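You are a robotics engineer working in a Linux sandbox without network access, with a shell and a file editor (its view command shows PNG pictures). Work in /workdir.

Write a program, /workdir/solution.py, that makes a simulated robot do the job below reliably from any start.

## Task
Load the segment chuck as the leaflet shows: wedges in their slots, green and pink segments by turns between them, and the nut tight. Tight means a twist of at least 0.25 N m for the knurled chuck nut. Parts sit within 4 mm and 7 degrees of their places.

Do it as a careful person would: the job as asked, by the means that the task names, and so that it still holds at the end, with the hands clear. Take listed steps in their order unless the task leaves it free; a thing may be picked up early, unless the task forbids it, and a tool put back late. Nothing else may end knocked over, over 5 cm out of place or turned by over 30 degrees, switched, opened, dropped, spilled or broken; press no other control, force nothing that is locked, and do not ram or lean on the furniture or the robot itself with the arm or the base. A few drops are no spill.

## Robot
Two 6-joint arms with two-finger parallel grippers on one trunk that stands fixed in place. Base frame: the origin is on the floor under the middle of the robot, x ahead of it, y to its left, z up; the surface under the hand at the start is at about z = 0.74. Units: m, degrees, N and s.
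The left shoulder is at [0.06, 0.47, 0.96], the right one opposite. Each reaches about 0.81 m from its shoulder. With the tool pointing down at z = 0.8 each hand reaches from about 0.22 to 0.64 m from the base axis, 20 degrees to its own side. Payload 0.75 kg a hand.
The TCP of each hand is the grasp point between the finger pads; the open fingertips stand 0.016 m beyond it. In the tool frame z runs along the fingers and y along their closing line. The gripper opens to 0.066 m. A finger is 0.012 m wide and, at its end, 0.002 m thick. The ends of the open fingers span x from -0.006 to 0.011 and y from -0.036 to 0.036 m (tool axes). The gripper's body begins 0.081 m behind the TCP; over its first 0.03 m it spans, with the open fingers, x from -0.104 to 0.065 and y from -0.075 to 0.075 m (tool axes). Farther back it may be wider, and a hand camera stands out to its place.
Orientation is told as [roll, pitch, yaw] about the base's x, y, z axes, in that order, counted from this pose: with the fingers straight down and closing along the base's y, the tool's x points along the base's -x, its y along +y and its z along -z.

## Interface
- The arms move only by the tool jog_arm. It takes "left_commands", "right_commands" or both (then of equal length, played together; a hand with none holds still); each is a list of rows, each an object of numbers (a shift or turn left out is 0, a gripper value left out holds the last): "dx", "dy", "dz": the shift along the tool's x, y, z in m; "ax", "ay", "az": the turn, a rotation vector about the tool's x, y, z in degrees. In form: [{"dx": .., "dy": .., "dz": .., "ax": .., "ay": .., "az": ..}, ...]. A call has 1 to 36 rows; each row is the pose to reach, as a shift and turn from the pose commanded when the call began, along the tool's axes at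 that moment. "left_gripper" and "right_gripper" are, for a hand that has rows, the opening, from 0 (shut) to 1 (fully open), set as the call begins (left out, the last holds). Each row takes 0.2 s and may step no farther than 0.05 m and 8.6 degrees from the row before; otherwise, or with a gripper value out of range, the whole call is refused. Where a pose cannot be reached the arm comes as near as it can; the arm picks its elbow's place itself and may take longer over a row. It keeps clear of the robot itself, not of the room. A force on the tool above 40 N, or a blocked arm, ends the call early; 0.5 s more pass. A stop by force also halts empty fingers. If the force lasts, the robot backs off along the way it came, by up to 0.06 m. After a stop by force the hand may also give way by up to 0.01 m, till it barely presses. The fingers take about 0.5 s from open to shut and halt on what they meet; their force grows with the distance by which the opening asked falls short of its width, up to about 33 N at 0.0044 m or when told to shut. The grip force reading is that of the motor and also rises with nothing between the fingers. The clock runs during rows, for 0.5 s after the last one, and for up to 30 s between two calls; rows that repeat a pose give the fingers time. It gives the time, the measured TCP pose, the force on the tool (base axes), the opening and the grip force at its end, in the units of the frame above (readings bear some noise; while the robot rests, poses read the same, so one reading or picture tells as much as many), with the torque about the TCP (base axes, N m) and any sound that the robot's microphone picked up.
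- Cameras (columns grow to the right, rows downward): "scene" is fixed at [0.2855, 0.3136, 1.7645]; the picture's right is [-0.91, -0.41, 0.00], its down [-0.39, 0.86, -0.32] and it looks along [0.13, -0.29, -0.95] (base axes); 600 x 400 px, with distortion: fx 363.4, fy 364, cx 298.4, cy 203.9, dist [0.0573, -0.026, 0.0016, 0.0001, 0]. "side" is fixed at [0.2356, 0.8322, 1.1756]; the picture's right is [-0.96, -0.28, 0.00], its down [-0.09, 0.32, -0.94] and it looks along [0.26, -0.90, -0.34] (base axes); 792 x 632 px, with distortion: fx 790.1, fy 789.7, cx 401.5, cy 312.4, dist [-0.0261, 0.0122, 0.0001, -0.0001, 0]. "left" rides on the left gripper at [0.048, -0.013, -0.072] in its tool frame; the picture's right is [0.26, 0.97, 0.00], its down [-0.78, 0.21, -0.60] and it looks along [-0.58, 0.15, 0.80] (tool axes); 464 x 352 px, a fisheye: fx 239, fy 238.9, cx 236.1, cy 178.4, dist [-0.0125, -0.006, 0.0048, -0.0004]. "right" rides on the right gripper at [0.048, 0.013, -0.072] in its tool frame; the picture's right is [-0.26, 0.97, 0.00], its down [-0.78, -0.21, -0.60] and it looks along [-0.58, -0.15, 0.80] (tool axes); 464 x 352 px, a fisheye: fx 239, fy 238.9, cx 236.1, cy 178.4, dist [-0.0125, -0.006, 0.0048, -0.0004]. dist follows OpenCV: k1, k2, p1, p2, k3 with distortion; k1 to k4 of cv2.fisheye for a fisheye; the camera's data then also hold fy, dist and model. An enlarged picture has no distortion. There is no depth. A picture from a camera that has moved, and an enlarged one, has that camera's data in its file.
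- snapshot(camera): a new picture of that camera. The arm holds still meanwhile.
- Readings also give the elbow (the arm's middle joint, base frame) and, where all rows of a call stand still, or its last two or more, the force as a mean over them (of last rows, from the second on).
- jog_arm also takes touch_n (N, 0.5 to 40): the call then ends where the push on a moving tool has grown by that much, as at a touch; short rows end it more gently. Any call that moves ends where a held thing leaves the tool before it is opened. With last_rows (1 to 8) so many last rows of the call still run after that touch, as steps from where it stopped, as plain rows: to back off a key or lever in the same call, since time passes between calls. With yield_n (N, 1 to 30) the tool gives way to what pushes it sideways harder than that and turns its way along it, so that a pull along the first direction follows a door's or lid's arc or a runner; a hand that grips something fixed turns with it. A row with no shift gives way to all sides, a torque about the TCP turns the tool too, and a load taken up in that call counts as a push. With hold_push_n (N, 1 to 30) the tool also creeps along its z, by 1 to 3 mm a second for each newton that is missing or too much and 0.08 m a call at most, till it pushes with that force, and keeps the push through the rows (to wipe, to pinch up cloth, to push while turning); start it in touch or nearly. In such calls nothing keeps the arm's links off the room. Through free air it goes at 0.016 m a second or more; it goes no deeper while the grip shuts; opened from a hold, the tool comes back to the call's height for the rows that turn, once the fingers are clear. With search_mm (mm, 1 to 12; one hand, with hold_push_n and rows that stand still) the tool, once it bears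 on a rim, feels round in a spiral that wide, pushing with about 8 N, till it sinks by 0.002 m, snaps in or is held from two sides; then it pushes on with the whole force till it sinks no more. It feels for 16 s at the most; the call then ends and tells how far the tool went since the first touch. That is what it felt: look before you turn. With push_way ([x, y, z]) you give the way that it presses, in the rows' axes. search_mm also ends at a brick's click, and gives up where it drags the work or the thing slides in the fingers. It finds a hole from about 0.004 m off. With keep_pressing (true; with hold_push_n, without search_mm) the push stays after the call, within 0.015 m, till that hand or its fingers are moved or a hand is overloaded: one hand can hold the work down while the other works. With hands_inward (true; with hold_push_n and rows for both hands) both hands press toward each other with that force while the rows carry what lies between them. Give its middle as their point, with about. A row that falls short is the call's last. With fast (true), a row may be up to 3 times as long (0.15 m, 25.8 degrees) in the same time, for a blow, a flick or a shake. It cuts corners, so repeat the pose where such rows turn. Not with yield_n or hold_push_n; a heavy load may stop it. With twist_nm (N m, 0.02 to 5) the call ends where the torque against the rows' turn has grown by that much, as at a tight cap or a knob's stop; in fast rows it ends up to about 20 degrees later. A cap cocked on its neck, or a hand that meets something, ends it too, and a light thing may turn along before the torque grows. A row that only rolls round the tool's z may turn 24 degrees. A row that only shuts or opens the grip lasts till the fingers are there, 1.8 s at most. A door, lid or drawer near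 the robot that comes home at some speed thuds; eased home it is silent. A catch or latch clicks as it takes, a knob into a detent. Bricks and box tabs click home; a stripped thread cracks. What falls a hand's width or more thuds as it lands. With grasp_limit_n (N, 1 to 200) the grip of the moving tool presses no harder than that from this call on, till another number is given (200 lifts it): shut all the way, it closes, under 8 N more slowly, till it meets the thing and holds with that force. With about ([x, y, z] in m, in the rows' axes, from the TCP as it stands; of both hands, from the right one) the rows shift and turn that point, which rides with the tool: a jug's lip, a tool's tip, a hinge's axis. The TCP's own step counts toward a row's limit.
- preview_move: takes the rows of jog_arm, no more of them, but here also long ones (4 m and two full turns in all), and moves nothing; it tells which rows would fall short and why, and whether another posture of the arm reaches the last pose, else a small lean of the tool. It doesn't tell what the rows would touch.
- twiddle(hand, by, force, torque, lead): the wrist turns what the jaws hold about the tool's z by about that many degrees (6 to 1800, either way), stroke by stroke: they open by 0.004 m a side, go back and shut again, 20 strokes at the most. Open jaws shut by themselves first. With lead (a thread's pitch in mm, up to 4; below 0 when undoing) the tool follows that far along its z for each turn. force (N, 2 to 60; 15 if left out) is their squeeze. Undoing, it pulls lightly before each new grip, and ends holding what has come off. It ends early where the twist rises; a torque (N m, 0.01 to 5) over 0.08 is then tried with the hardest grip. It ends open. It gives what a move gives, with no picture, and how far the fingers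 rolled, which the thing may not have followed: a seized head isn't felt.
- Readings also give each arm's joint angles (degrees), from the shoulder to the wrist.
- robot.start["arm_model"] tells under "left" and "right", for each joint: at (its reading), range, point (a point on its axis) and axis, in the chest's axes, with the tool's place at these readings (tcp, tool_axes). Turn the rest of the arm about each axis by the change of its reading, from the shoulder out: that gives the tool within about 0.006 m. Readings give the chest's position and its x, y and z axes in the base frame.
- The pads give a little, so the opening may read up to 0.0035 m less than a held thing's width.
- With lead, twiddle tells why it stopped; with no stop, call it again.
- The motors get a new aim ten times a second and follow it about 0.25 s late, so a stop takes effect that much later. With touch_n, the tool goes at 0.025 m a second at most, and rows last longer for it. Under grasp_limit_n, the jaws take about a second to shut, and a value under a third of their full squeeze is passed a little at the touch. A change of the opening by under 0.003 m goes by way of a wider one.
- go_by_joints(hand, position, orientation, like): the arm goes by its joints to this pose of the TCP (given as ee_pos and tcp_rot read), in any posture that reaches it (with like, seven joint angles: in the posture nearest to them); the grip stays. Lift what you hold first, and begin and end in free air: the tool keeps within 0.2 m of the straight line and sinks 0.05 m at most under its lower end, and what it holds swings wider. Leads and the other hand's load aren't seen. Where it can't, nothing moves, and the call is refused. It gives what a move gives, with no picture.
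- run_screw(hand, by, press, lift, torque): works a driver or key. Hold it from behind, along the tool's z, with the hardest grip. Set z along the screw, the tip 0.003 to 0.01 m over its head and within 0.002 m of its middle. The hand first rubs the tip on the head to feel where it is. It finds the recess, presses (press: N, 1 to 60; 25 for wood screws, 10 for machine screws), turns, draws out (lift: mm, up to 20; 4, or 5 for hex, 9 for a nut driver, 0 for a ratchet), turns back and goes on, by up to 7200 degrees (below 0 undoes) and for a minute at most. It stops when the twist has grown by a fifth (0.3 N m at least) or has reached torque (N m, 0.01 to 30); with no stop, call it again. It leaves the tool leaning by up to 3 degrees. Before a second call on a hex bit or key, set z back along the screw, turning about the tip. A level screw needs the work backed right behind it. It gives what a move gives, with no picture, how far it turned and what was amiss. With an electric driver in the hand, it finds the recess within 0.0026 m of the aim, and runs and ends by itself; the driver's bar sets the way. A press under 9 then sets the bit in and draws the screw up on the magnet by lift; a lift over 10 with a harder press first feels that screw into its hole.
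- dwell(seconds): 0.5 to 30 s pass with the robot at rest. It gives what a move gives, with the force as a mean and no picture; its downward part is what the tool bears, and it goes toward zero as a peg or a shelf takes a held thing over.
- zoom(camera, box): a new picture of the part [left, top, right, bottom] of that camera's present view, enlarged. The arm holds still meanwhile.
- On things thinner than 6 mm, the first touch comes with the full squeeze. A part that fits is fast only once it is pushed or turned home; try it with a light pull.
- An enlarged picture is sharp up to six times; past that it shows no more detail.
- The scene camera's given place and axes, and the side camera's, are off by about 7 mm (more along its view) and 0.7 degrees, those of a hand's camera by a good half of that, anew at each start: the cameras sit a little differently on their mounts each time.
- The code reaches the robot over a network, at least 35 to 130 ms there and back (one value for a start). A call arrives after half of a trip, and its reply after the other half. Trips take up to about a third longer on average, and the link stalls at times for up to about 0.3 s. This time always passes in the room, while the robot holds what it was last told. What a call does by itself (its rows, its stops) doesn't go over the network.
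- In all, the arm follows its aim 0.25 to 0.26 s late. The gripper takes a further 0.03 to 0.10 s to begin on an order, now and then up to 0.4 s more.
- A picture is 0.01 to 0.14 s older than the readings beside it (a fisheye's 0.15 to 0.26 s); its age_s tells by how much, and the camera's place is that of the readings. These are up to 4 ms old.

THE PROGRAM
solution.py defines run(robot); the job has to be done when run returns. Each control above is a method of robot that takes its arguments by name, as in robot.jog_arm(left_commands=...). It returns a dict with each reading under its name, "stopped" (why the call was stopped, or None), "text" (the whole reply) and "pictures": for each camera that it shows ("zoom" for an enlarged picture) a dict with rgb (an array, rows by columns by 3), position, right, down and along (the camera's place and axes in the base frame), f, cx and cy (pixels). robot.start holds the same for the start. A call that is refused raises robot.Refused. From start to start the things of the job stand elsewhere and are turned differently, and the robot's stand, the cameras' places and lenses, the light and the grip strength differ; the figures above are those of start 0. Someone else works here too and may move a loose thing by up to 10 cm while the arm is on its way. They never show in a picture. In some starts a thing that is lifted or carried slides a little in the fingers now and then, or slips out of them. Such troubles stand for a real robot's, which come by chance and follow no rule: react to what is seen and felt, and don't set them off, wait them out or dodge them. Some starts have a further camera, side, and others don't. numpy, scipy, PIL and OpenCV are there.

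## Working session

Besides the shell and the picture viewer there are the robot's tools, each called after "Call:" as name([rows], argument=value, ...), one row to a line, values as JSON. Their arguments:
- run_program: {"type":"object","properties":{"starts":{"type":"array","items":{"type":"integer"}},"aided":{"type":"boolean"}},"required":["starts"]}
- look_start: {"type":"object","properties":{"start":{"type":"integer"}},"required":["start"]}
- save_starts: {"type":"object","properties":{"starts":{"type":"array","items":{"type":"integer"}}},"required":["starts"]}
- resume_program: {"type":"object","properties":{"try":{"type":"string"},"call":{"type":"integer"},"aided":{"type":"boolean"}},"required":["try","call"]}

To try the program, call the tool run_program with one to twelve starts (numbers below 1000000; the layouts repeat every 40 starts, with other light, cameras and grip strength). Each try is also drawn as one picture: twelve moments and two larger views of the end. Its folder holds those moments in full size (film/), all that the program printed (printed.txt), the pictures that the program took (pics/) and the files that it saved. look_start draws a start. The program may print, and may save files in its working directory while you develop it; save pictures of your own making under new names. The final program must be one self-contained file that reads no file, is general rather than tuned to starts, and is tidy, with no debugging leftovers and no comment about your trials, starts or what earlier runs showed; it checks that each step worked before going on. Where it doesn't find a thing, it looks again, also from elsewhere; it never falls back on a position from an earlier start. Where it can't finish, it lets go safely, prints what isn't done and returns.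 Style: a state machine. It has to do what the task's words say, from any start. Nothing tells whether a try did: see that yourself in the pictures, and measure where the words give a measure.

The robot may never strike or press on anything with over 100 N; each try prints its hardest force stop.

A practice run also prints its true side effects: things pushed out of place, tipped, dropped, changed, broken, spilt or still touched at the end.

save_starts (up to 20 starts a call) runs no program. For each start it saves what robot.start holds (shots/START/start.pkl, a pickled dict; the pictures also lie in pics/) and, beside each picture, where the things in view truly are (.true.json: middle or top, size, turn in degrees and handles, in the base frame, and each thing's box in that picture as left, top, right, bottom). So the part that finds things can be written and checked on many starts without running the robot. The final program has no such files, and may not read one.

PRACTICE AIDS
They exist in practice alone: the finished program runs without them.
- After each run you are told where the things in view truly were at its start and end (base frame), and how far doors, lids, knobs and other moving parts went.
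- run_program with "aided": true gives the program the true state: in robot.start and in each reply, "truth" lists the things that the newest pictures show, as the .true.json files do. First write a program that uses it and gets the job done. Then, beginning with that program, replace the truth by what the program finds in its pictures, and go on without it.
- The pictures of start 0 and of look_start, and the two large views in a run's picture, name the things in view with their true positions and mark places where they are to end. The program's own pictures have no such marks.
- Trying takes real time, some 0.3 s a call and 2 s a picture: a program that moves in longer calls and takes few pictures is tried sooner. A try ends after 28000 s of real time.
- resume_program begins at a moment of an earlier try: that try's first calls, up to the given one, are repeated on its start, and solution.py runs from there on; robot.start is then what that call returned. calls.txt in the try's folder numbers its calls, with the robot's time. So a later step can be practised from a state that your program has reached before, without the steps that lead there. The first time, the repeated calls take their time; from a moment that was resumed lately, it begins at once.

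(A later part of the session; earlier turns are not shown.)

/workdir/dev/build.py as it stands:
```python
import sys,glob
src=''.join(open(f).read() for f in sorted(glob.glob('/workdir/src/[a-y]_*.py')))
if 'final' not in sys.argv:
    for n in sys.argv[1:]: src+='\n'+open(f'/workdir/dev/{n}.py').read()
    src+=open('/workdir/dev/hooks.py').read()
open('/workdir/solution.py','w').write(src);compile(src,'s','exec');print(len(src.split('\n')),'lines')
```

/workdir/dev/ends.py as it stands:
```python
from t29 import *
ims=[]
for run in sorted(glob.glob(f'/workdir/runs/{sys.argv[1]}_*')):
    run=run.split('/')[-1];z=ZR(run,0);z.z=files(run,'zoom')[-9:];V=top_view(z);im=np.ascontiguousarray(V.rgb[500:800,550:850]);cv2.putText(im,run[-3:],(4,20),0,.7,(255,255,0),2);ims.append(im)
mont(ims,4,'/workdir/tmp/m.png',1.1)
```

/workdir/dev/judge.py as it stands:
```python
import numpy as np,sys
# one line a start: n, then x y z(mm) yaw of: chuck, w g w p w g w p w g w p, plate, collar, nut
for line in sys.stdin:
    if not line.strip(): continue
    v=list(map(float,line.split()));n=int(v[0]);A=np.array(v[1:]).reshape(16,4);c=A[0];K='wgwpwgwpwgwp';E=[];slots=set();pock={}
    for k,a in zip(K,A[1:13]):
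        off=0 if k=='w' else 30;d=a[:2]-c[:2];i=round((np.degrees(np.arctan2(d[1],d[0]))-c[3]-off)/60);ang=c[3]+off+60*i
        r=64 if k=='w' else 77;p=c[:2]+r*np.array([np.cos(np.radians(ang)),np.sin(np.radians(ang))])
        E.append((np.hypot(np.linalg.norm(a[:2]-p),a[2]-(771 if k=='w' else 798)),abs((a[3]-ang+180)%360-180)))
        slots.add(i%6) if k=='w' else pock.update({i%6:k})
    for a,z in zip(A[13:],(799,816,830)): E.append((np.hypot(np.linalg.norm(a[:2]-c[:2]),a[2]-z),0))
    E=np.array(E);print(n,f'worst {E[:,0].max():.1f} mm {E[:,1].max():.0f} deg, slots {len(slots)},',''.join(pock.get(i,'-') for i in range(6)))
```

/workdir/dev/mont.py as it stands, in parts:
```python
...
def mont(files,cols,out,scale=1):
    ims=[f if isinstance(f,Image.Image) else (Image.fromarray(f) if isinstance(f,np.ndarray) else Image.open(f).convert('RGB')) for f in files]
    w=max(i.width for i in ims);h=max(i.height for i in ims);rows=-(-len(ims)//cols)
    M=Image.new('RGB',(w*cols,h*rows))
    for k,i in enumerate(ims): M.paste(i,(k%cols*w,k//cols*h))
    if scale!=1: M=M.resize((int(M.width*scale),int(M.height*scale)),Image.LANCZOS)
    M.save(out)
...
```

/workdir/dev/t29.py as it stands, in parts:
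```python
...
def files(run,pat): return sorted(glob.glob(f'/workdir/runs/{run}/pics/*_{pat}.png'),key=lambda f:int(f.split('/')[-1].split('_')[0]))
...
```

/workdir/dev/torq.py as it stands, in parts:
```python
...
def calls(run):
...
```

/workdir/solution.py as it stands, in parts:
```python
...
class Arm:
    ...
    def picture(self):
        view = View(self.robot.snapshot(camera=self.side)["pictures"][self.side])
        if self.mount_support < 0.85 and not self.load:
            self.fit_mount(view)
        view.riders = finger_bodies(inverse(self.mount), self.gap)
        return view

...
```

View /workdir/tmp/m.png

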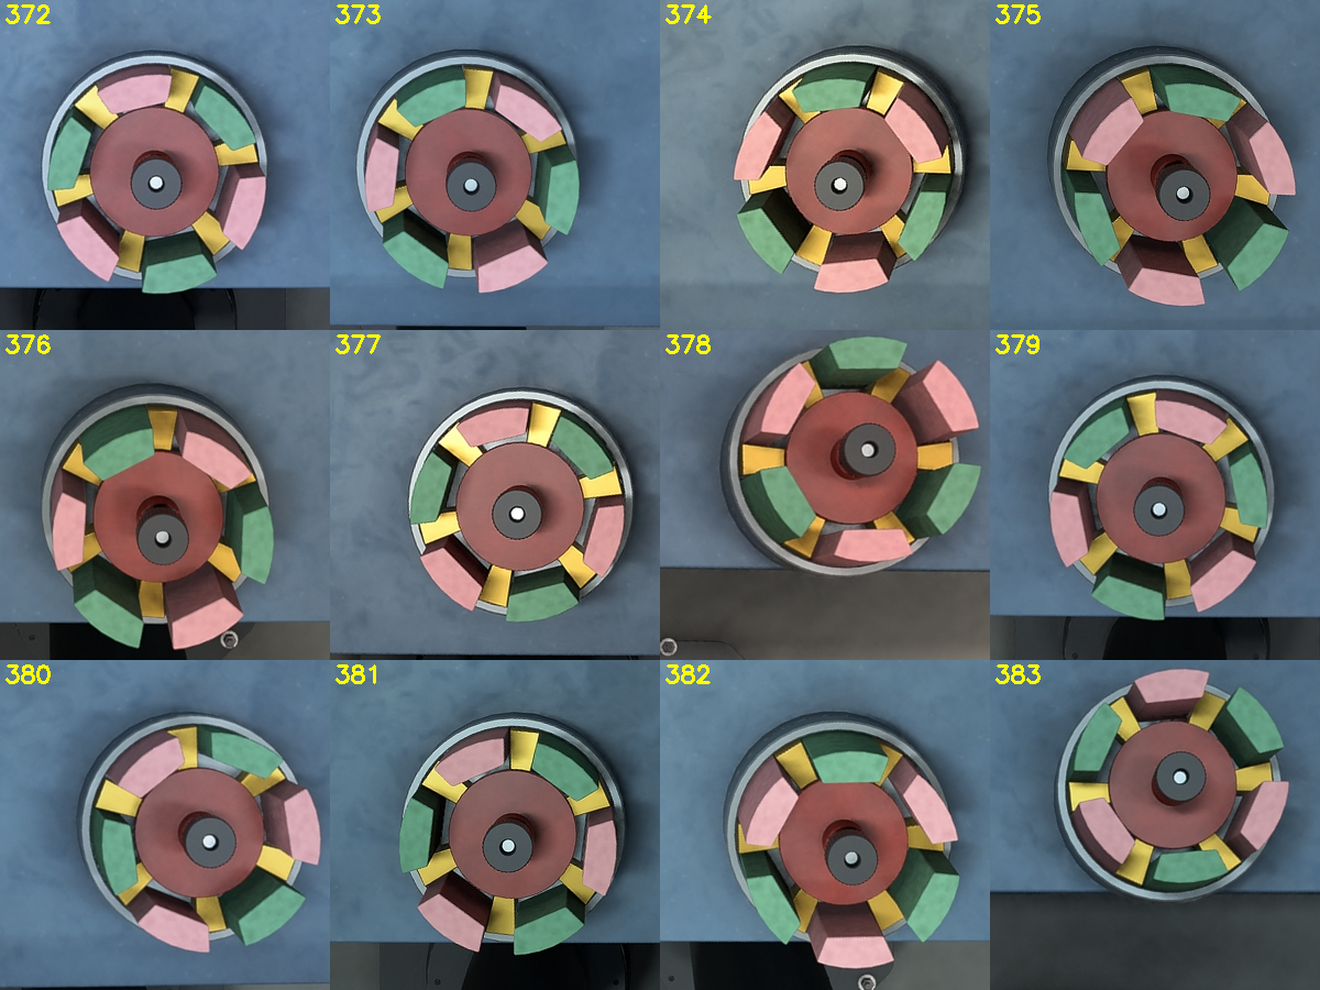

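```bash
cd /workdir && awk 'length>120' src/*.py; python3 dev/build.py final && rm -rf tmp/src_v14 && cp -r src tmp/src_v14 && cp solution.py tmp/final_v14.py && md5sum solution.py && diff tmp/final_v13.py solution.py
```

```text
2313 lines
f4823ec35e7f2f48f23786abd9cba2bf  solution.py
1566c1566
< SPECK = 35                              # a find of less merit is too small to be believed
---
> SPECK = 60                              # a find of less merit is too small to be believed
1700c1700
<         """Pixels in the thick of what is left of a colour, the best first."""
---
>         """Pixels in the thick of what is left of a colour; patches come before wide stretches of it."""
1704a1705
>             around = cv2.blur(field, (round(10 * size),) * 2)
1707,1708c1708,1709
<             _, most, _, seed = cv2.minMaxLoc(field * rest)
<             if most < 0.3:
---
>             _, most, _, seed = cv2.minMaxLoc((1 + field - around) * (field > 0.3) * rest)
>             if most <= 0:
```

Call:
run_program(starts=[384,385,386,387,388,389,390,391,392,393,394,395], aided=false)

```text
start 384: the program ran to its end; ended at 986 s after 583 calls; force stops 0; side effects: none; picture: runs/045_start384/film.png
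truly, at the start (base frame, m): chuck body middle [0.436, -0.047, 0.787], turned -94.0 degrees; brass wedge middle [0.537, -0.242, 0.755], turned -40.0 degrees; coarse grinding segment middle [0.529, 0.171, 0.782], turned 179.0 degrees; brass wedge middle [0.571, -0.308, 0.755], turned -7.0 degrees; fine grinding segment middle [0.444, 0.13, 0.782], turned 160.0 degrees; brass wedge middle [0.555, -0.426, 0.755], turned 36.0 degrees; coarse grinding segment middle [0.645, 0.218, 0.782], turned 92.0 degrees; brass wedge middle [0.375, -0.223, 0.755], turned -88.0 degrees; fine grinding segment middle [0.437, 0.224, 0.782], turned 166.0 degrees; brass wedge middle [0.455, -0.271, 0.755], turned 58.0 degrees; coarse grinding segment middle [0.55, 0.263, 0.782], turned -161.0 degrees; brass wedge middle [0.472, -0.38, 0.755], turned 20.0 degrees; fine grinding segment middle [0.476, 0.364, 0.782], turned -162.0 degrees; clamp plate middle [0.29, 0.193, 0.753], turned -123.0 degrees; thrust collar middle [0.343, -0.287, 0.744], turned -16.0 degrees; knurled chuck nut middle [0.356, -0.362, 0.749], turned 101.0 degrees
truly, at the end (base frame, m): chuck body middle [0.352, -0.001, 0.787], turned -90.0 degrees; brass wedge middle [0.407, 0.031, 0.771], turned 29.0 degrees; coarse grinding segment middle [0.313, -0.068, 0.798], turned -121.0 degrees; brass wedge middle [0.407, -0.033, 0.771], turned -29.0 degrees; fine grinding segment middle [0.391, -0.067, 0.798], turned -60.0 degrees; brass wedge middle [0.352, 0.063, 0.771], turned 90.0 degrees; coarse grinding segment middle [0.429, -0.002, 0.798], turned 0.0 degrees; brass wedge middle [0.352, -0.065, 0.771], turned -90.0 degrees; fine grinding segment middle [0.391, 0.066, 0.798], turned 59.0 degrees; brass wedge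 middle [0.297, 0.032, 0.771], turned 150.0 degrees; coarse grinding segment middle [0.313, 0.067, 0.798], turned 120.0 degrees; brass wedge middle [0.297, -0.032, 0.771], turned -151.0 degrees; fine grinding segment middle [0.275, 0.0, 0.798], turned 179.0 degrees; clamp plate middle [0.352, -0.002, 0.799], turned 23.0 degrees; thrust collar middle [0.353, -0.001, 0.816], turned -129.0 degrees; knurled chuck nut middle [0.352, -0.001, 0.83], turned 171.0 degrees
Done: the nut is tight at 0.42 N m.

start 385: the program ran to its end; ended at 962 s after 563 calls; force stops 0; side effects: none; picture: runs/045_start385/film.png
truly, at the start (base frame, m): chuck body middle [0.419, -0.104, 0.787], turned 131.0 degrees; brass wedge middle [0.576, -0.299, 0.755], turned -16.0 degrees; coarse grinding segment middle [0.634, 0.105, 0.782], turned 156.0 degrees; brass wedge middle [0.568, -0.37, 0.755], turned 36.0 degrees; fine grinding segment middle [0.423, 0.093, 0.782], turned 171.0 degrees; brass wedge middle [0.608, -0.482, 0.755], turned 16.0 degrees; coarse grinding segment middle [0.505, 0.09, 0.782], turned -6.0 degrees; brass wedge middle [0.476, -0.276, 0.755], turned 6.0 degrees; fine grinding segment middle [0.347, 0.092, 0.782], turned 157.0 degrees; brass wedge middle [0.377, -0.335, 0.755], turned 24.0 degrees; coarse grinding segment middle [0.697, 0.243, 0.782], turned 146.0 degrees; brass wedge middle [0.492, -0.473, 0.755], turned 41.0 degrees; fine grinding segment middle [0.555, 0.21, 0.782], turned 179.0 degrees; clamp plate middle [0.388, 0.205, 0.753], turned 88.0 degrees; thrust collar middle [0.33, -0.476, 0.744], turned -75.0 degrees; knurled chuck nut middle [0.297, -0.386, 0.749], turned 97.0 degrees
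truly, at the end (base frame, m): chuck body middle [0.345, -0.049, 0.787], turned 133.0 degrees; brass wedge middle [0.302, -0.003, 0.771], turned 133.0 degrees; coarse grinding segment middle [0.271, -0.026, 0.798], turned 162.0 degrees; brass wedge middle [0.408, -0.036, 0.771], turned 12.0 degrees; fine grinding segment middle [0.328, 0.026, 0.798], turned 102.0 degrees; brass wedge middle [0.364, 0.012, 0.771], turned 73.0 degrees; coarse grinding segment middle [0.403, 0.002, 0.798], turned 43.0 degrees; brass wedge middle [0.388, -0.097, 0.771], turned -48.0 degrees; fine grinding segment middle [0.419, -0.072, 0.798], turned -18.0 degrees; brass wedge middle [0.282, -0.063, 0.771], turned -168.0 degrees; coarse grinding segment middle [0.362, -0.125, 0.798], turned -77.0 degrees; brass wedge middle [0.327, -0.11, 0.771], turned -107.0 degrees; fine grinding segment middle [0.288, -0.101, 0.798], turned -138.0 degrees; clamp plate middle [0.346, -0.05, 0.799], turned 134.0 degrees; thrust collar middle [0.346, -0.049, 0.816], turned -154.0 degrees; knurled chuck nut middle [0.345, -0.049, 0.83], turned -62.0 degrees
Trouble: the fingers did not get round the green.
Done: the nut is tight at 0.40 N m.

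start 386: the program ran to its end; ended at 995 s after 616 calls; force stops 0; side effects: none; picture: runs/045_start386/film.png
truly, at the start (base frame, m): chuck body middle [0.552, -0.092, 0.787], turned -70.0 degrees; brass wedge middle [0.591, -0.295, 0.755], turned 124.0 degrees; coarse grinding segment middle [0.571, 0.102, 0.782], turned -155.0 degrees; brass wedge middle [0.613, -0.359, 0.755], turned 3.0 degrees; fine grinding segment middle [0.5, 0.088, 0.782], turned -159.0 degrees; brass wedge middle [0.601, -0.469, 0.755], turned 149.0 degrees; coarse grinding segment middle [0.608, 0.187, 0.782], turned 154.0 degrees; brass wedge middle [0.366, -0.152, 0.755], turned 34.0 degrees; fine grinding segment middle [0.633, 0.09, 0.782], turned 180.0 degrees; brass wedge middle [0.479, -0.364, 0.755], turned 106.0 degrees; coarse grinding segment middle [0.525, 0.221, 0.782], turned -108.0 degrees; brass wedge middle [0.485, -0.472, 0.755], turned 30.0 degrees; fine grinding segment middle [0.576, 0.344, 0.782], turned -180.0 degrees; clamp plate middle [0.371, 0.273, 0.753], turned 137.0 degrees; thrust collar middle [0.335, 0.062, 0.744], turned 10.0 degrees; knurled chuck nut middle [0.383, -0.402, 0.749], turned 113.0 degrees
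truly, at the end (base frame, m): chuck body middle [0.405, -0.053, 0.787], turned -70.0 degrees; brass wedge middle [0.365, -0.102, 0.771], turned -129.0 degrees; coarse grinding segment middle [0.333, -0.081, 0.798], turned -160.0 degrees; brass wedge middle [0.447, -0.004, 0.771], turned 50.0 degrees; fine grinding segment middle [0.347, -0.004, 0.798], turned 140.0 degrees; brass wedge middle [0.427, -0.113, 0.771], turned -70.0 degrees; coarse grinding segment middle [0.465, -0.103, 0.798], turned -40.0 degrees; brass wedge middle [0.342, -0.042, 0.771], turned 170.0 degrees; fine grinding segment middle [0.393, -0.129, 0.798], turned -100.0 degrees; brass wedge middle [0.468, -0.065, 0.771], turned -10.0 degrees; coarse grinding segment middle [0.419, 0.022, 0.798], turned 80.0 degrees; brass wedge middle [0.384, 0.007, 0.771], turned 110.0 degrees; fine grinding segment middle [0.477, -0.028, 0.798], turned 21.0 degrees; clamp plate middle [0.404, -0.054, 0.799], turned -156.0 degrees; thrust collar middle [0.404, -0.054, 0.816], turned 42.0 degrees; knurled chuck nut middle [0.405, -0.053, 0.83], turned 16.0 degrees
Trouble: the wedge does not show as it should.
Done: the nut is tight at 0.42 N m.

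start 387: the program ran to its end; ended at 880 s after 530 calls; force stops 0; side effects: none; picture: runs/045_start387/film.png
truly, at the start (base frame, m): chuck body middle [0.437, -0.044, 0.787], turned 90.0 degrees; brass wedge middle [0.601, -0.224, 0.755], turned -20.0 degrees; coarse grinding segment middle [0.508, 0.145, 0.782], turned -177.0 degrees; brass wedge middle [0.536, -0.299, 0.755], turned -40.0 degrees; fine grinding segment middle [0.424, 0.126, 0.782], turned 156.0 degrees; brass wedge middle [0.562, -0.393, 0.755], turned 6.0 degrees; coarse grinding segment middle [0.581, 0.133, 0.782], turned -162.0 degrees; brass wedge middle [0.466, -0.196, 0.755], turned 16.0 degrees; fine grinding segment middle [0.424, 0.231, 0.782], turned 155.0 degrees; brass wedge middle [0.343, -0.185, 0.755], turned -91.0 degrees; coarse grinding segment middle [0.545, 0.344, 0.782], turned -37.0 degrees; brass wedge middle [0.455, -0.293, 0.755], turned 18.0 degrees; fine grinding segment middle [0.464, 0.319, 0.782], turned 175.0 degrees; clamp plate middle [0.318, 0.286, 0.753], turned 179.0 degrees; thrust collar middle [0.588, -0.095, 0.744], turned -9.0 degrees; knurled chuck nut middle [0.336, -0.296, 0.749], turned 102.0 degrees
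truly, at the end (base frame, m): chuck body middle [0.352, -0.009, 0.787], turned 94.0 degrees; brass wedge middle [0.406, 0.026, 0.771], turned 33.0 degrees; coarse grinding segment middle [0.309, 0.055, 0.798], turned 124.0 degrees; brass wedge middle [0.347, 0.055, 0.771], turned 94.0 degrees; fine grinding segment middle [0.395, -0.073, 0.798], turned -56.0 degrees; brass wedge middle [0.409, -0.038, 0.771], turned -26.0 degrees; coarse grinding segment middle [0.319, -0.078, 0.798], turned -117.0 degrees; brass wedge middle [0.357, -0.072, 0.771], turned -86.0 degrees; fine grinding segment middle [0.387, 0.06, 0.798], turned 63.0 degrees; brass wedge middle [0.3, -0.044, 0.771], turned -146.0 degrees; coarse grinding segment middle [0.429, -0.005, 0.798], turned 3.0 degrees; brass wedge middle [0.295, 0.019, 0.771], turned 154.0 degrees; fine grinding segment middle [0.275, -0.015, 0.798], turned -176.0 degrees; clamp plate middle [0.352, -0.009, 0.799], turned -63.0 degrees; thrust collar middle [0.353, -0.009, 0.816], turned 22.0 degrees; knurled chuck nut middle [0.352, -0.009, 0.83], turned -48.0 degrees
Done: the nut is tight at 0.45 N m.

start 388: the program ran to its end; ended at 941 s after 548 calls; force stops 0; side effects: none; picture: runs/045_start388/film.png
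truly, at the start (base frame, m): chuck body middle [0.443, -0.014, 0.787], turned 93.0 degrees; brass wedge middle [0.499, -0.19, 0.755], turned -37.0 degrees; coarse grinding segment middle [0.51, 0.17, 0.782], turned 25.0 degrees; brass wedge middle [0.492, -0.264, 0.755], turned -32.0 degrees; fine grinding segment middle [0.355, 0.154, 0.782], turned 159.0 degrees; brass wedge middle [0.596, -0.356, 0.755], turned 18.0 degrees; coarse grinding segment middle [0.533, 0.278, 0.782], turned -158.0 degrees; brass wedge middle [0.42, -0.203, 0.755], turned 112.0 degrees; fine grinding segment middle [0.421, 0.297, 0.782], turned 157.0 degrees; brass wedge middle [0.287, -0.236, 0.755], turned 10.0 degrees; coarse grinding segment middle [0.539, 0.408, 0.782], turned 177.0 degrees; brass wedge middle [0.476, -0.326, 0.755], turned 21.0 degrees; fine grinding segment middle [0.456, 0.393, 0.782], turned -154.0 degrees; clamp plate middle [0.299, 0.318, 0.753], turned 166.0 degrees; thrust collar middle [0.262, -0.176, 0.744], turned 26.0 degrees; knurled chuck nut middle [0.328, -0.34, 0.749], turned 53.0 degrees
truly, at the end (base frame, m): chuck body middle [0.345, -0.021, 0.787], turned 93.0 degrees; brass wedge middle [0.398, 0.015, 0.771], turned 34.0 degrees; coarse grinding segment middle [0.422, -0.017, 0.798], turned 3.0 degrees; brass wedge middle [0.402, -0.049, 0.771], turned -26.0 degrees; fine grinding segment middle [0.388, -0.084, 0.798], turned -56.0 degrees; brass wedge middle [0.341, 0.043, 0.771], turned 94.0 degrees; coarse grinding segment middle [0.311, -0.091, 0.798], turned -117.0 degrees; brass wedge middle [0.288, 0.007, 0.771], turned 153.0 degrees; fine grinding segment middle [0.379, 0.048, 0.798], turned 64.0 degrees; brass wedge middle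 [0.349, -0.085, 0.771], turned -87.0 degrees; coarse grinding segment middle [0.302, 0.044, 0.798], turned 123.0 degrees; brass wedge middle [0.292, -0.056, 0.771], turned -145.0 degrees; fine grinding segment middle [0.268, -0.027, 0.798], turned -177.0 degrees; clamp plate middle [0.345, -0.022, 0.799], turned -97.0 degrees; thrust collar middle [0.345, -0.02, 0.816], turned -122.0 degrees; knurled chuck nut middle [0.345, -0.021, 0.83], turned -119.0 degrees
Done: the nut is tight at 0.44 N m.

start 389: the program ran to its end; ended at 930 s after 602 calls; force stops 0; side effects: none; picture: runs/045_start389/film.png
truly, at the start (base frame, m): chuck body middle [0.487, -0.066, 0.787], turned -13.0 degrees; brass wedge middle [0.534, -0.245, 0.755], turned -12.0 degrees; coarse grinding segment middle [0.563, 0.146, 0.782], turned 150.0 degrees; brass wedge middle [0.645, -0.235, 0.755], turned -64.0 degrees; fine grinding segment middle [0.409, 0.135, 0.782], turned 167.0 degrees; brass wedge middle [0.623, -0.336, 0.755], turned 21.0 degrees; coarse grinding segment middle [0.555, 0.249, 0.782], turned -145.0 degrees; brass wedge middle [0.42, -0.255, 0.755], turned -35.0 degrees; fine grinding segment middle [0.479, 0.261, 0.782], turned -4.0 degrees; brass wedge middle [0.467, -0.321, 0.755], turned -7.0 degrees; coarse grinding segment middle [0.594, 0.372, 0.782], turned 172.0 degrees; brass wedge middle [0.309, -0.256, 0.755], turned -131.0 degrees; fine grinding segment middle [0.515, 0.402, 0.782], turned 172.0 degrees; clamp plate middle [0.354, 0.262, 0.753], turned 2.0 degrees; thrust collar middle [0.307, -0.083, 0.744], turned -166.0 degrees; knurled chuck nut middle [0.324, -0.337, 0.749], turned 50.0 degrees
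truly, at the end (base frame, m): chuck body middle [0.368, -0.017, 0.787], turned -11.0 degrees; brass wedge middle [0.326, -0.065, 0.771], turned -131.0 degrees; coarse grinding segment middle [0.309, 0.033, 0.798], turned 139.0 degrees; brass wedge middle [0.411, 0.031, 0.771], turned 48.0 degrees; fine grinding segment middle [0.295, -0.043, 0.798], turned -162.0 degrees; brass wedge middle [0.431, -0.029, 0.771], turned -10.0 degrees; coarse grinding segment middle [0.353, -0.093, 0.798], turned -102.0 degrees; brass wedge middle [0.389, -0.077, 0.771], turned -72.0 degrees; fine grinding segment middle [0.428, -0.067, 0.798], turned -40.0 degrees; brass wedge middle [0.306, -0.005, 0.771], turned 169.0 degrees; coarse grinding segment middle [0.441, 0.008, 0.798], turned 20.0 degrees; brass wedge middle [0.348, 0.044, 0.771], turned 109.0 degrees; fine grinding segment middle [0.384, 0.058, 0.798], turned 78.0 degrees; clamp plate middle [0.369, -0.017, 0.799], turned 35.0 degrees; thrust collar middle [0.368, -0.016, 0.816], turned 136.0 degrees; knurled chuck nut middle [0.368, -0.017, 0.83], turned -173.0 degrees
Done: the nut is tight at 0.52 N m.

start 390: the program ran to its end; ended at 1214 s after 735 calls; force stops 0; side effects: none; picture: runs/045_start390/film.png
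truly, at the start (base frame, m): chuck body middle [0.525, 0.027, 0.787], turned -99.0 degrees; brass wedge middle [0.594, -0.168, 0.755], turned -17.0 degrees; coarse grinding segment middle [0.623, 0.213, 0.782], turned 176.0 degrees; brass wedge middle [0.559, -0.28, 0.755], turned -26.0 degrees; fine grinding segment middle [0.498, 0.195, 0.782], turned 149.0 degrees; brass wedge middle [0.624, -0.38, 0.755], turned 15.0 degrees; coarse grinding segment middle [0.596, 0.306, 0.782], turned -179.0 degrees; brass wedge middle [0.34, -0.137, 0.755], turned 3.0 degrees; fine grinding segment middle [0.46, 0.297, 0.782], turned 178.0 degrees; brass wedge middle [0.421, -0.246, 0.755], turned -21.0 degrees; coarse grinding segment middle [0.651, 0.36, 0.782], turned -17.0 degrees; brass wedge middle [0.412, -0.361, 0.755], turned -158.0 degrees; fine grinding segment middle [0.519, 0.281, 0.782], turned -156.0 degrees; clamp plate middle [0.357, 0.262, 0.753], turned -162.0 degrees; thrust collar middle [0.36, 0.023, 0.744], turned -109.0 degrees; knurled chuck nut middle [0.327, -0.335, 0.749], turned 104.0 degrees
truly, at the end (base frame, m): chuck body middle [0.361, -0.002, 0.787], turned -103.0 degrees; brass wedge middle [0.422, 0.017, 0.771], turned 17.0 degrees; coarse grinding segment middle [0.285, 0.014, 0.798], turned 168.0 degrees; brass wedge middle [0.375, 0.061, 0.771], turned 77.0 degrees; fine grinding segment middle [0.436, -0.02, 0.798], turned -13.0 degrees; brass wedge middle [0.314, 0.043, 0.771], turned 137.0 degrees; coarse grinding segment middle [0.414, 0.055, 0.798], turned 47.0 degrees; brass wedge middle [0.3, -0.021, 0.771], turned -162.0 degrees; fine grinding segment middle [0.309, -0.059, 0.798], turned -133.0 degrees; brass wedge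 middle [0.408, -0.045, 0.771], turned -43.0 degrees; coarse grinding segment middle [0.384, -0.075, 0.798], turned -74.0 degrees; brass wedge middle [0.347, -0.063, 0.771], turned -102.0 degrees; fine grinding segment middle [0.338, 0.072, 0.798], turned 108.0 degrees; clamp plate middle [0.36, -0.002, 0.799], turned 89.0 degrees; thrust collar middle [0.361, -0.002, 0.816], turned -81.0 degrees; knurled chuck nut middle [0.361, -0.002, 0.83], turned 3.0 degrees
Trouble: the left arm stopped in row 9 (left hand): the held thing left the tool; the commanded pose is now the measured one.
Done: the nut is tight at 0.46 N m.

start 391: the program ran to its end; ended at 998 s after 621 calls; force stops 0; side effects: none; picture: runs/045_start391/film.png
truly, at the start (base frame, m): chuck body middle [0.458, -0.003, 0.787], turned 104.0 degrees; brass wedge middle [0.666, -0.189, 0.755], turned 9.0 degrees; coarse grinding segment middle [0.625, 0.226, 0.782], turned 169.0 degrees; brass wedge middle [0.632, -0.247, 0.755], turned 26.0 degrees; fine grinding segment middle [0.414, 0.171, 0.782], turned 163.0 degrees; brass wedge middle [0.638, -0.314, 0.755], turned 1.0 degrees; coarse grinding segment middle [0.544, 0.203, 0.782], turned 134.0 degrees; brass wedge middle [0.492, -0.201, 0.755], turned -10.0 degrees; fine grinding segment middle [0.514, 0.3, 0.782], turned -176.0 degrees; brass wedge middle [0.499, -0.28, 0.755], turned 53.0 degrees; coarse grinding segment middle [0.59, 0.384, 0.782], turned 170.0 degrees; brass wedge middle [0.599, -0.37, 0.755], turned -29.0 degrees; fine grinding segment middle [0.481, 0.407, 0.782], turned 174.0 degrees; clamp plate middle [0.363, 0.372, 0.753], turned -97.0 degrees; thrust collar middle [0.366, -0.176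, 0.744], turned 32.0 degrees; knurled chuck nut middle [0.419, -0.262, 0.749], turned 146.0 degrees
truly, at the end (base frame, m): chuck body middle [0.394, -0.019, 0.787], turned 102.0 degrees; brass wedge middle [0.442, 0.024, 0.771], turned 42.0 degrees; coarse grinding segment middle [0.446, -0.077, 0.798], turned -49.0 degrees; brass wedge middle [0.381, 0.044, 0.771], turned 102.0 degrees; fine grinding segment middle [0.371, -0.093, 0.798], turned -108.0 degrees; brass wedge middle [0.454, -0.039, 0.771], turned -18.0 degrees; coarse grinding segment middle [0.419, 0.053, 0.798], turned 72.0 degrees; brass wedge middle [0.334, 0.001, 0.771], turned 162.0 degrees; fine grinding segment middle [0.343, 0.038, 0.798], turned 132.0 degrees; brass wedge middle [0.408, -0.081, 0.771], turned -78.0 degrees; coarse grinding segment middle [0.319, -0.036, 0.798], turned -168.0 degrees; brass wedge middle [0.346, -0.062, 0.771], turned -138.0 degrees; fine grinding segment middle [0.47, -0.004, 0.798], turned 12.0 degrees; clamp plate middle [0.394, -0.02, 0.799], turned 138.0 degrees; thrust collar middle [0.395, -0.019, 0.816], turned -34.0 degrees; knurled chuck nut middle [0.394, -0.019, 0.83], turned -175.0 degrees
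Done: the nut is tight at 0.43 N m.

start 392: the program ran to its end; ended at 918 s after 596 calls; force stops 0; side effects: none; picture: runs/045_start392/film.png
truly, at the start (base frame, m): chuck body middle [0.419, -0.045, 0.787], turned 116.0 degrees; brass wedge middle [0.517, -0.227, 0.755], turned -4.0 degrees; coarse grinding segment middle [0.506, 0.154, 0.782], turned 175.0 degrees; brass wedge middle [0.541, -0.279, 0.755], turned -10.0 degrees; fine grinding segment middle [0.341, 0.157, 0.782], turned 107.0 degrees; brass wedge middle [0.575, -0.333, 0.755], turned 18.0 degrees; coarse grinding segment middle [0.59, 0.226, 0.782], turned 175.0 degrees; brass wedge middle [0.347, -0.233, 0.755], turned -99.0 degrees; fine grinding segment middle [0.426, 0.229, 0.782], turned 171.0 degrees; brass wedge middle [0.426, -0.278, 0.755], turned 86.0 degrees; coarse grinding segment middle [0.502, 0.398, 0.782], turned -177.0 degrees; brass wedge middle [0.383, -0.443, 0.755], turned -8.0 degrees; fine grinding segment middle [0.493, 0.296, 0.782], turned 155.0 degrees; clamp plate middle [0.393, 0.372, 0.753], turned -2.0 degrees; thrust collar middle [0.601, -0.467, 0.744], turned 67.0 degrees; knurled chuck nut middle [0.322, -0.363, 0.749], turned 63.0 degrees
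truly, at the end (base frame, m): chuck body middle [0.342, -0.011, 0.787], turned 119.0 degrees; brass wedge middle [0.406, -0.011, 0.771], turned -1.0 degrees; coarse grinding segment middle [0.275, 0.028, 0.798], turned 150.0 degrees; brass wedge middle [0.311, 0.046, 0.771], turned 119.0 degrees; fine grinding segment middle [0.344, 0.066, 0.798], turned 89.0 degrees; brass wedge middle [0.375, 0.044, 0.771], turned 59.0 degrees; coarse grinding segment middle [0.341, -0.088, 0.798], turned -91.0 degrees; brass wedge middle [0.279, -0.01, 0.771], turned 180.0 degrees; fine grinding segment middle [0.409, -0.049, 0.798], turned -31.0 degrees; brass wedge middle [0.31, -0.066, 0.771], turned -120.0 degrees; coarse grinding segment middle [0.41, 0.027, 0.798], turned 29.0 degrees; brass wedge middle [0.373, -0.067, 0.771], turned -61.0 degrees; fine grinding segment middle [0.276, -0.05, 0.798], turned -151.0 degrees; clamp plate middle [0.342, -0.011, 0.799], turned 45.0 degrees; thrust collar middle [0.343, -0.01, 0.816], turned 179.0 degrees; knurled chuck nut middle [0.342, -0.011, 0.83], turned 125.0 degrees
Done: the nut is tight at 0.48 N m.

start 393: the program ran to its end; ended at 1052 s after 645 calls; force stops 0; side effects: none; picture: runs/045_start393/film.png
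truly, at the start (base frame, m): chuck body middle [0.465, 0.015, 0.787], turned 169.0 degrees; brass wedge middle [0.546, -0.172, 0.755], turned -1.0 degrees; coarse grinding segment middle [0.473, 0.203, 0.782], turned 165.0 degrees; brass wedge middle [0.482, -0.162, 0.755], turned -81.0 degrees; fine grinding segment middle [0.36, 0.206, 0.782], turned 177.0 degrees; brass wedge middle [0.549, -0.331, 0.755], turned -32.0 degrees; coarse grinding segment middle [0.573, 0.191, 0.782], turned 115.0 degrees; brass wedge middle [0.381, -0.144, 0.755], turned 7.0 degrees; fine grinding segment middle [0.48, 0.302, 0.782], turned -163.0 degrees; brass wedge middle [0.445, -0.254, 0.755], turned -2.0 degrees; coarse grinding segment middle [0.594, 0.367, 0.782], turned 169.0 degrees; brass wedge middle [0.401, -0.367, 0.755], turned 2.0 degrees; fine grinding segment middle [0.447, 0.388, 0.782], turned -165.0 degrees; clamp plate middle [0.32, 0.419, 0.753], turned -38.0 degrees; thrust collar middle [0.311, 0.004, 0.744], turned 106.0 degrees; knurled chuck nut middle [0.279, -0.227, 0.749], turned 82.0 degrees
truly, at the end (base frame, m): chuck body middle [0.344, -0.01, 0.787], turned 165.0 degrees; brass wedge middle [0.39, 0.036, 0.771], turned 45.0 degrees; coarse grinding segment middle [0.325, -0.084, 0.798], turned -105.0 degrees; brass wedge middle [0.299, -0.056, 0.771], turned -134.0 degrees; fine grinding segment middle [0.365, 0.064, 0.798], turned 75.0 degrees; brass wedge middle [0.328, 0.052, 0.771], turned 105.0 degrees; coarse grinding segment middle [0.419, 0.01, 0.798], turned 16.0 degrees; brass wedge middle [0.361, -0.071, 0.771], turned -75.0 degrees; fine grinding segment middle [0.399, -0.064, 0.798], turned -45.0 degrees; brass wedge middle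 [0.406, -0.026, 0.771], turned -15.0 degrees; coarse grinding segment middle [0.29, 0.045, 0.798], turned 135.0 degrees; brass wedge middle [0.282, 0.007, 0.771], turned 165.0 degrees; fine grinding segment middle [0.27, -0.031, 0.798], turned -165.0 degrees; clamp plate middle [0.345, -0.01, 0.799], turned 69.0 degrees; thrust collar middle [0.345, -0.01, 0.816], turned 164.0 degrees; knurled chuck nut middle [0.344, -0.01, 0.83], turned -113.0 degrees
Trouble: the wedge does not show as it should.
Done: the nut is tight at 0.34 N m.

start 394: the program ran to its end; ended at 1030 s after 616 calls; force stops 0; side effects: none; picture: runs/045_start394/film.png
truly, at the start (base frame, m): chuck body middle [0.524, -0.155, 0.787], turned -126.0 degrees; brass wedge middle [0.62, -0.348, 0.755], turned 16.0 degrees; coarse grinding segment middle [0.567, 0.046, 0.782], turned 175.0 degrees; brass wedge middle [0.669, -0.43, 0.755], turned 16.0 degrees; fine grinding segment middle [0.501, 0.033, 0.782], turned 179.0 degrees; brass wedge middle [0.624, -0.498, 0.755], turned -6.0 degrees; coarse grinding segment middle [0.638, 0.114, 0.782], turned 135.0 degrees; brass wedge middle [0.54, -0.327, 0.755], turned 3.0 degrees; fine grinding segment middle [0.429, 0.039, 0.782], turned -37.0 degrees; brass wedge middle [0.388, -0.35, 0.755], turned -5.0 degrees; coarse grinding segment middle [0.735, 0.203, 0.782], turned 110.0 degrees; brass wedge middle [0.444, -0.524, 0.755], turned 129.0 degrees; fine grinding segment middle [0.549, 0.277, 0.782], turned 175.0 degrees; clamp plate middle [0.397, 0.175, 0.753], turned -11.0 degrees; thrust collar middle [0.373, -0.475, 0.744], turned -122.0 degrees; knurled chuck nut middle [0.519, -0.42, 0.749], turned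 61.0 degrees
truly, at the end (base frame, m): chuck body middle [0.373, -0.027, 0.787], turned -128.0 degrees; brass wedge middle [0.412, 0.023, 0.771], turned 52.0 degrees; coarse grinding segment middle [0.301, -0.057, 0.798], turned -158.0 degrees; brass wedge middle [0.436, -0.036, 0.771], turned -8.0 degrees; fine grinding segment middle [0.362, -0.103, 0.798], turned -97.0 degrees; brass wedge middle [0.348, 0.032, 0.771], turned 113.0 degrees; coarse grinding segment middle [0.383, 0.049, 0.798], turned 81.0 degrees; brass wedge middle [0.309, -0.019, 0.771], turned 173.0 degrees; fine grinding segment middle [0.445, 0.001, 0.798], turned 21.0 degrees; brass wedge middle [0.397, -0.086, 0.771], turned -68.0 degrees; coarse grinding segment middle [0.434, -0.075, 0.798], turned -38.0 degrees; brass wedge middle [0.334, -0.077, 0.771], turned -127.0 degrees; fine grinding segment middle [0.311, 0.019, 0.798], turned 143.0 degrees; clamp plate middle [0.373, -0.027, 0.799], turned -70.0 degrees; thrust collar middle [0.373, -0.026, 0.816], turned 70.0 degrees; knurled chuck nut middle [0.373, -0.027, 0.83], turned -132.0 degrees
Done: the nut is tight at 0.55 N m.

start 395: the program ran to its end; ended at 980 s after 618 calls; force stops 0; side effects: none; picture: runs/045_start395/film.png
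truly, at the start (base frame, m): chuck body middle [0.368, -0.127, 0.787], turned 82.0 degrees; brass wedge middle [0.532, -0.168, 0.755], turned 20.0 degrees; coarse grinding segment middle [0.552, -0.017, 0.782], turned 169.0 degrees; brass wedge middle [0.5, -0.365, 0.755], turned -38.0 degrees; fine grinding segment middle [0.44, 0.083, 0.782], turned -12.0 degrees; brass wedge middle [0.502, -0.462, 0.755], turned -5.0 degrees; coarse grinding segment middle [0.523, 0.122, 0.782], turned -156.0 degrees; brass wedge middle [0.348, -0.292, 0.755], turned 26.0 degrees; fine grinding segment middle [0.414, 0.175, 0.782], turned 149.0 degrees; brass wedge middle [0.405, -0.394, 0.755], turned -21.0 degrees; coarse grinding segment middle [0.513, 0.22, 0.782], turned -153.0 degrees; brass wedge middle [0.388, -0.467, 0.755], turned -1.0 degrees; fine grinding segment middle [0.423, 0.296, 0.782], turned 116.0 degrees; clamp plate middle [0.279, 0.135, 0.753], turned 8.0 degrees; thrust collar middle [0.546, -0.226, 0.744], turned 126.0 degrees; knurled chuck nut middle [0.417, -0.279, 0.749], turned -170.0 degrees
truly, at the end (base frame, m): chuck body middle [0.355, -0.053, 0.787], turned 81.0 degrees; brass wedge middle [0.366, 0.011, 0.771], turned 82.0 degrees; coarse grinding segment middle [0.384, -0.124, 0.798], turned -68.0 degrees; brass wedge middle [0.416, -0.029, 0.771], turned 22.0 degrees; fine grinding segment middle [0.432, -0.065, 0.798], turned -8.0 degrees; brass wedge middle [0.306, -0.013, 0.771], turned 142.0 degrees; coarse grinding segment middle [0.28, -0.042, 0.798], turned 171.0 degrees; brass wedge middle [0.347, -0.116, 0.771], turned -98.0 degrees; fine grinding segment middle [0.309, -0.114, 0.798], turned -129.0 degrees; brass wedge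 middle [0.297, -0.076, 0.771], turned -159.0 degrees; coarse grinding segment middle [0.405, 0.007, 0.798], turned 52.0 degrees; brass wedge middle [0.405, -0.093, 0.771], turned -38.0 degrees; fine grinding segment middle [0.328, 0.019, 0.798], turned 112.0 degrees; clamp plate middle [0.355, -0.053, 0.799], turned -102.0 degrees; thrust collar middle [0.355, -0.052, 0.816], turned 173.0 degrees; knurled chuck nut middle [0.355, -0.053, 0.83], turned 89.0 degrees
Trouble: the right arm stopped in row 7 (right hand): the held thing left the tool; the commanded pose is now the measured one.
Done: the nut is tight at 0.42 N m.
```

```bash
cd /workdir; python3 dev/judge.py <<'E'
384 352 -1 787 -90 407 31 771 29 313 -68 798 -121 407 -33 771 -29 391 -67 798 -60 352 63 771 90 429 -2 798 0 352 -65 771 -90 391 66 798 59 297 32 771 150 313 67 798 120 297 -32 771 -151 275 0 798 179 352 -2 799 0 353 -1 816 0 352 -1 830 0
385 345 -49 787 133 302 -3 771 133 271 -26 798 162 408 -36 771 12 328 26 798 102 364 12 771 73 403 2 798 43 388 -97 771 -48 419 -72 798 -18 282 -63 771 -168 362 -125 798 -77 327 -110 771 -107 288 -101 798 -138 346 -50 799 0 346 -49 816 0 345 -49 830 0
386 405 -53 787 -70 365 -102 771 -129 333 -81 798 -160 447 -4 771 50 347 -4 798 140 427 -113 771 -70 465 -103 798 -40 342 -42 771 170 393 -129 798 -100 468 -65 771 -10 419 22 798 80 384 7 771 110 477 -28 798 21 404 -54 799 0 404 -54 816 0 405 -53 830 0
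387 352 -9 787 94 406 26 771 33 309 55 798 124 347 55 771 94 395 -73 798 -56 409 -38 771 -26 319 -78 798 -117 357 -72 771 -86 387 60 798 63 300 -44 771 -146 429 -5 798 3 295 19 771 154 275 -15 798 -176 352 -9 799 0 353 -9 816 0 352 -9 830 0
388 345 -21 787 93 398 15 771 34 422 -17 798 3 402 -49 771 -26 388 -84 798 -56 341 43 771 94 311 -91 798 -117 288 7 771 153 379 48 798 64 349 -85 771 -87 302 44 798 123 292 -56 771 -145 268 -27 798 -177 345 -22 799 0 345 -20 816 0 345 -21 830 0
389 368 -17 787 -11 326 -65 771 -131 309 33 798 139 411 31 771 48 295 -43 798 -162 431 -29 771 -10 353 -93 798 -102 389 -77 771 -72 428 -67 798 -40 306 -5 771 169 441 8 798 20 348 44 771 109 384 58 798 78 369 -17 799 0 368 -16 816 0 368 -17 830 0
390 361 -2 787 -103 422 17 771 17 285 14 798 168 375 61 771 77 436 -20 798 -13 314 43 771 137 414 55 798 47 300 -21 771 -162 309 -59 798 -133 408 -45 771 -43 384 -75 798 -74 347 -63 771 -102 338 72 798 108 360 -2 799 0 361 -2 816 0 361 -2 830 0
391 394 -19 787 102 442 24 771 42 446 -77 798 -49 381 44 771 102 371 -93 798 -108 454 -39 771 -18 419 53 798 72 334 1 771 162 343 38 798 132 408 -81 771 -78 319 -36 798 -168 346 -62 771 -138 470 -4 798 12 394 -20 799 0 395 -19 816 0 394 -19 830 0
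392 342 -11 787 119 406 -11 771 -1 275 28 798 150 311 46 771 119 344 66 798 89 375 44 771 59 341 -88 798 -91 279 -10 771 180 409 -49 798 -31 310 -66 771 -120 410 27 798 29 373 -67 771 -61 276 -50 798 -151 342 -11 799 0 343 -10 816 0 342 -11 830 0
393 344 -10 787 165 390 36 771 45 325 -84 798 -105 299 -56 771 -134 365 64 798 75 328 52 771 105 419 10 798 16 361 -71 771 -75 399 -64 798 -45 406 -26 771 -15 290 45 798 135 282 7 771 165 270 -31 798 -165 345 -10 799 0 345 -10 816 0 344 -10 830 0
394 373 -27 787 -128 412 23 771 52 301 -57 798 -158 436 -36 771 -8 362 -103 798 -97 348 32 771 113 383 49 798 81 309 -19 771 173 445 1 798 21 397 -86 771 -68 434 -75 798 -38 334 -77 771 -127 311 19 798 143 373 -27 799 0 373 -26 816 0 373 -27 830 0
395 355 -53 787 81 366 11 771 82 384 -124 798 -68 416 -29 771 22 432 -65 798 -8 306 -13 771 142 280 -42 798 171 347 -116 771 -98 309 -114 798 -129 297 -76 771 -159 405 7 798 52 405 -93 771 -38 328 19 798 112 355 -53 799 0 355 -52 816 0 355 -53 830 0
E
cd dev && python3 ends.py 045; cp ../tmp/m.png ../tmp/m1.png
cat > t33.py <<'E'
from t29 import *
# hand pictures round each recovery (two dwells in a row)
ims=[]
for n in sys.argv[2:]:
    run=f'{sys.argv[1]}_start{n}';L=[l.split() for l in open(f'/workdir/runs/{run}/calls.txt') if l.strip()]
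    H=sorted(files(run,'left')+files(run,'right'),key=lambda f:int(f.split('/')[-1].split('_')[0]))[2:];k=0
    for i,l in enumerate(L):
        k+=l[3]=='snapshot'
        if l[3]=='dwell' and L[i-1][3]!='dwell':
            print(n,l,H[k-1].split('/')[-1])
            for f in H[k-3:k+1]: im=np.array(Image.open(f).convert('RGB'));cv2.putText(im,n+' '+f.split('/')[-1][:-4],(70,24),0,.7,(255,255,0),2);ims.append(im)
mont(ims,4,'/workdir/tmp/m.png',.7)
E
python3 t33.py 045 385 386 390 393 395
```

```text
384 worst 1.4 mm 1 deg, slots 6, pgpgpg
385 worst 2.3 mm 1 deg, slots 6, gpgpgp
386 worst 1.7 mm 1 deg, slots 6, gpgpgp
387 worst 1.4 mm 1 deg, slots 6, gpgpgp
388 worst 2.0 mm 2 deg, slots 6, gpgpgp
389 worst 2.0 mm 1 deg, slots 6, gpgpgp
390 worst 1.6 mm 1 deg, slots 6, gpgpgp
391 worst 1.7 mm 1 deg, slots 6, pgpgpg
392 worst 2.1 mm 1 deg, slots 6, gpgpgp
393 worst 1.1 mm 1 deg, slots 6, pgpgpg
394 worst 1.9 mm 1 deg, slots 6, pgpgpg
395 worst 2.7 mm 1 deg, slots 6, pgpgpg
385 ['237', '399.6', 's', 'dwell'] 270_left.png
385 ['240', '403.7', 's', 'dwell'] 270_left.png
386 ['77', '129.6', 's', 'dwell'] 095_right.png
390 ['371', '611.5', 's', 'dwell'] 411_left.png
390 ['374', '615.8', 's', 'dwell'] 411_left.png
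393 ['73', '134.5', 's', 'dwell'] 091_right.png
395 ['149', '236.9', 's', 'dwell'] 167_right.png
```

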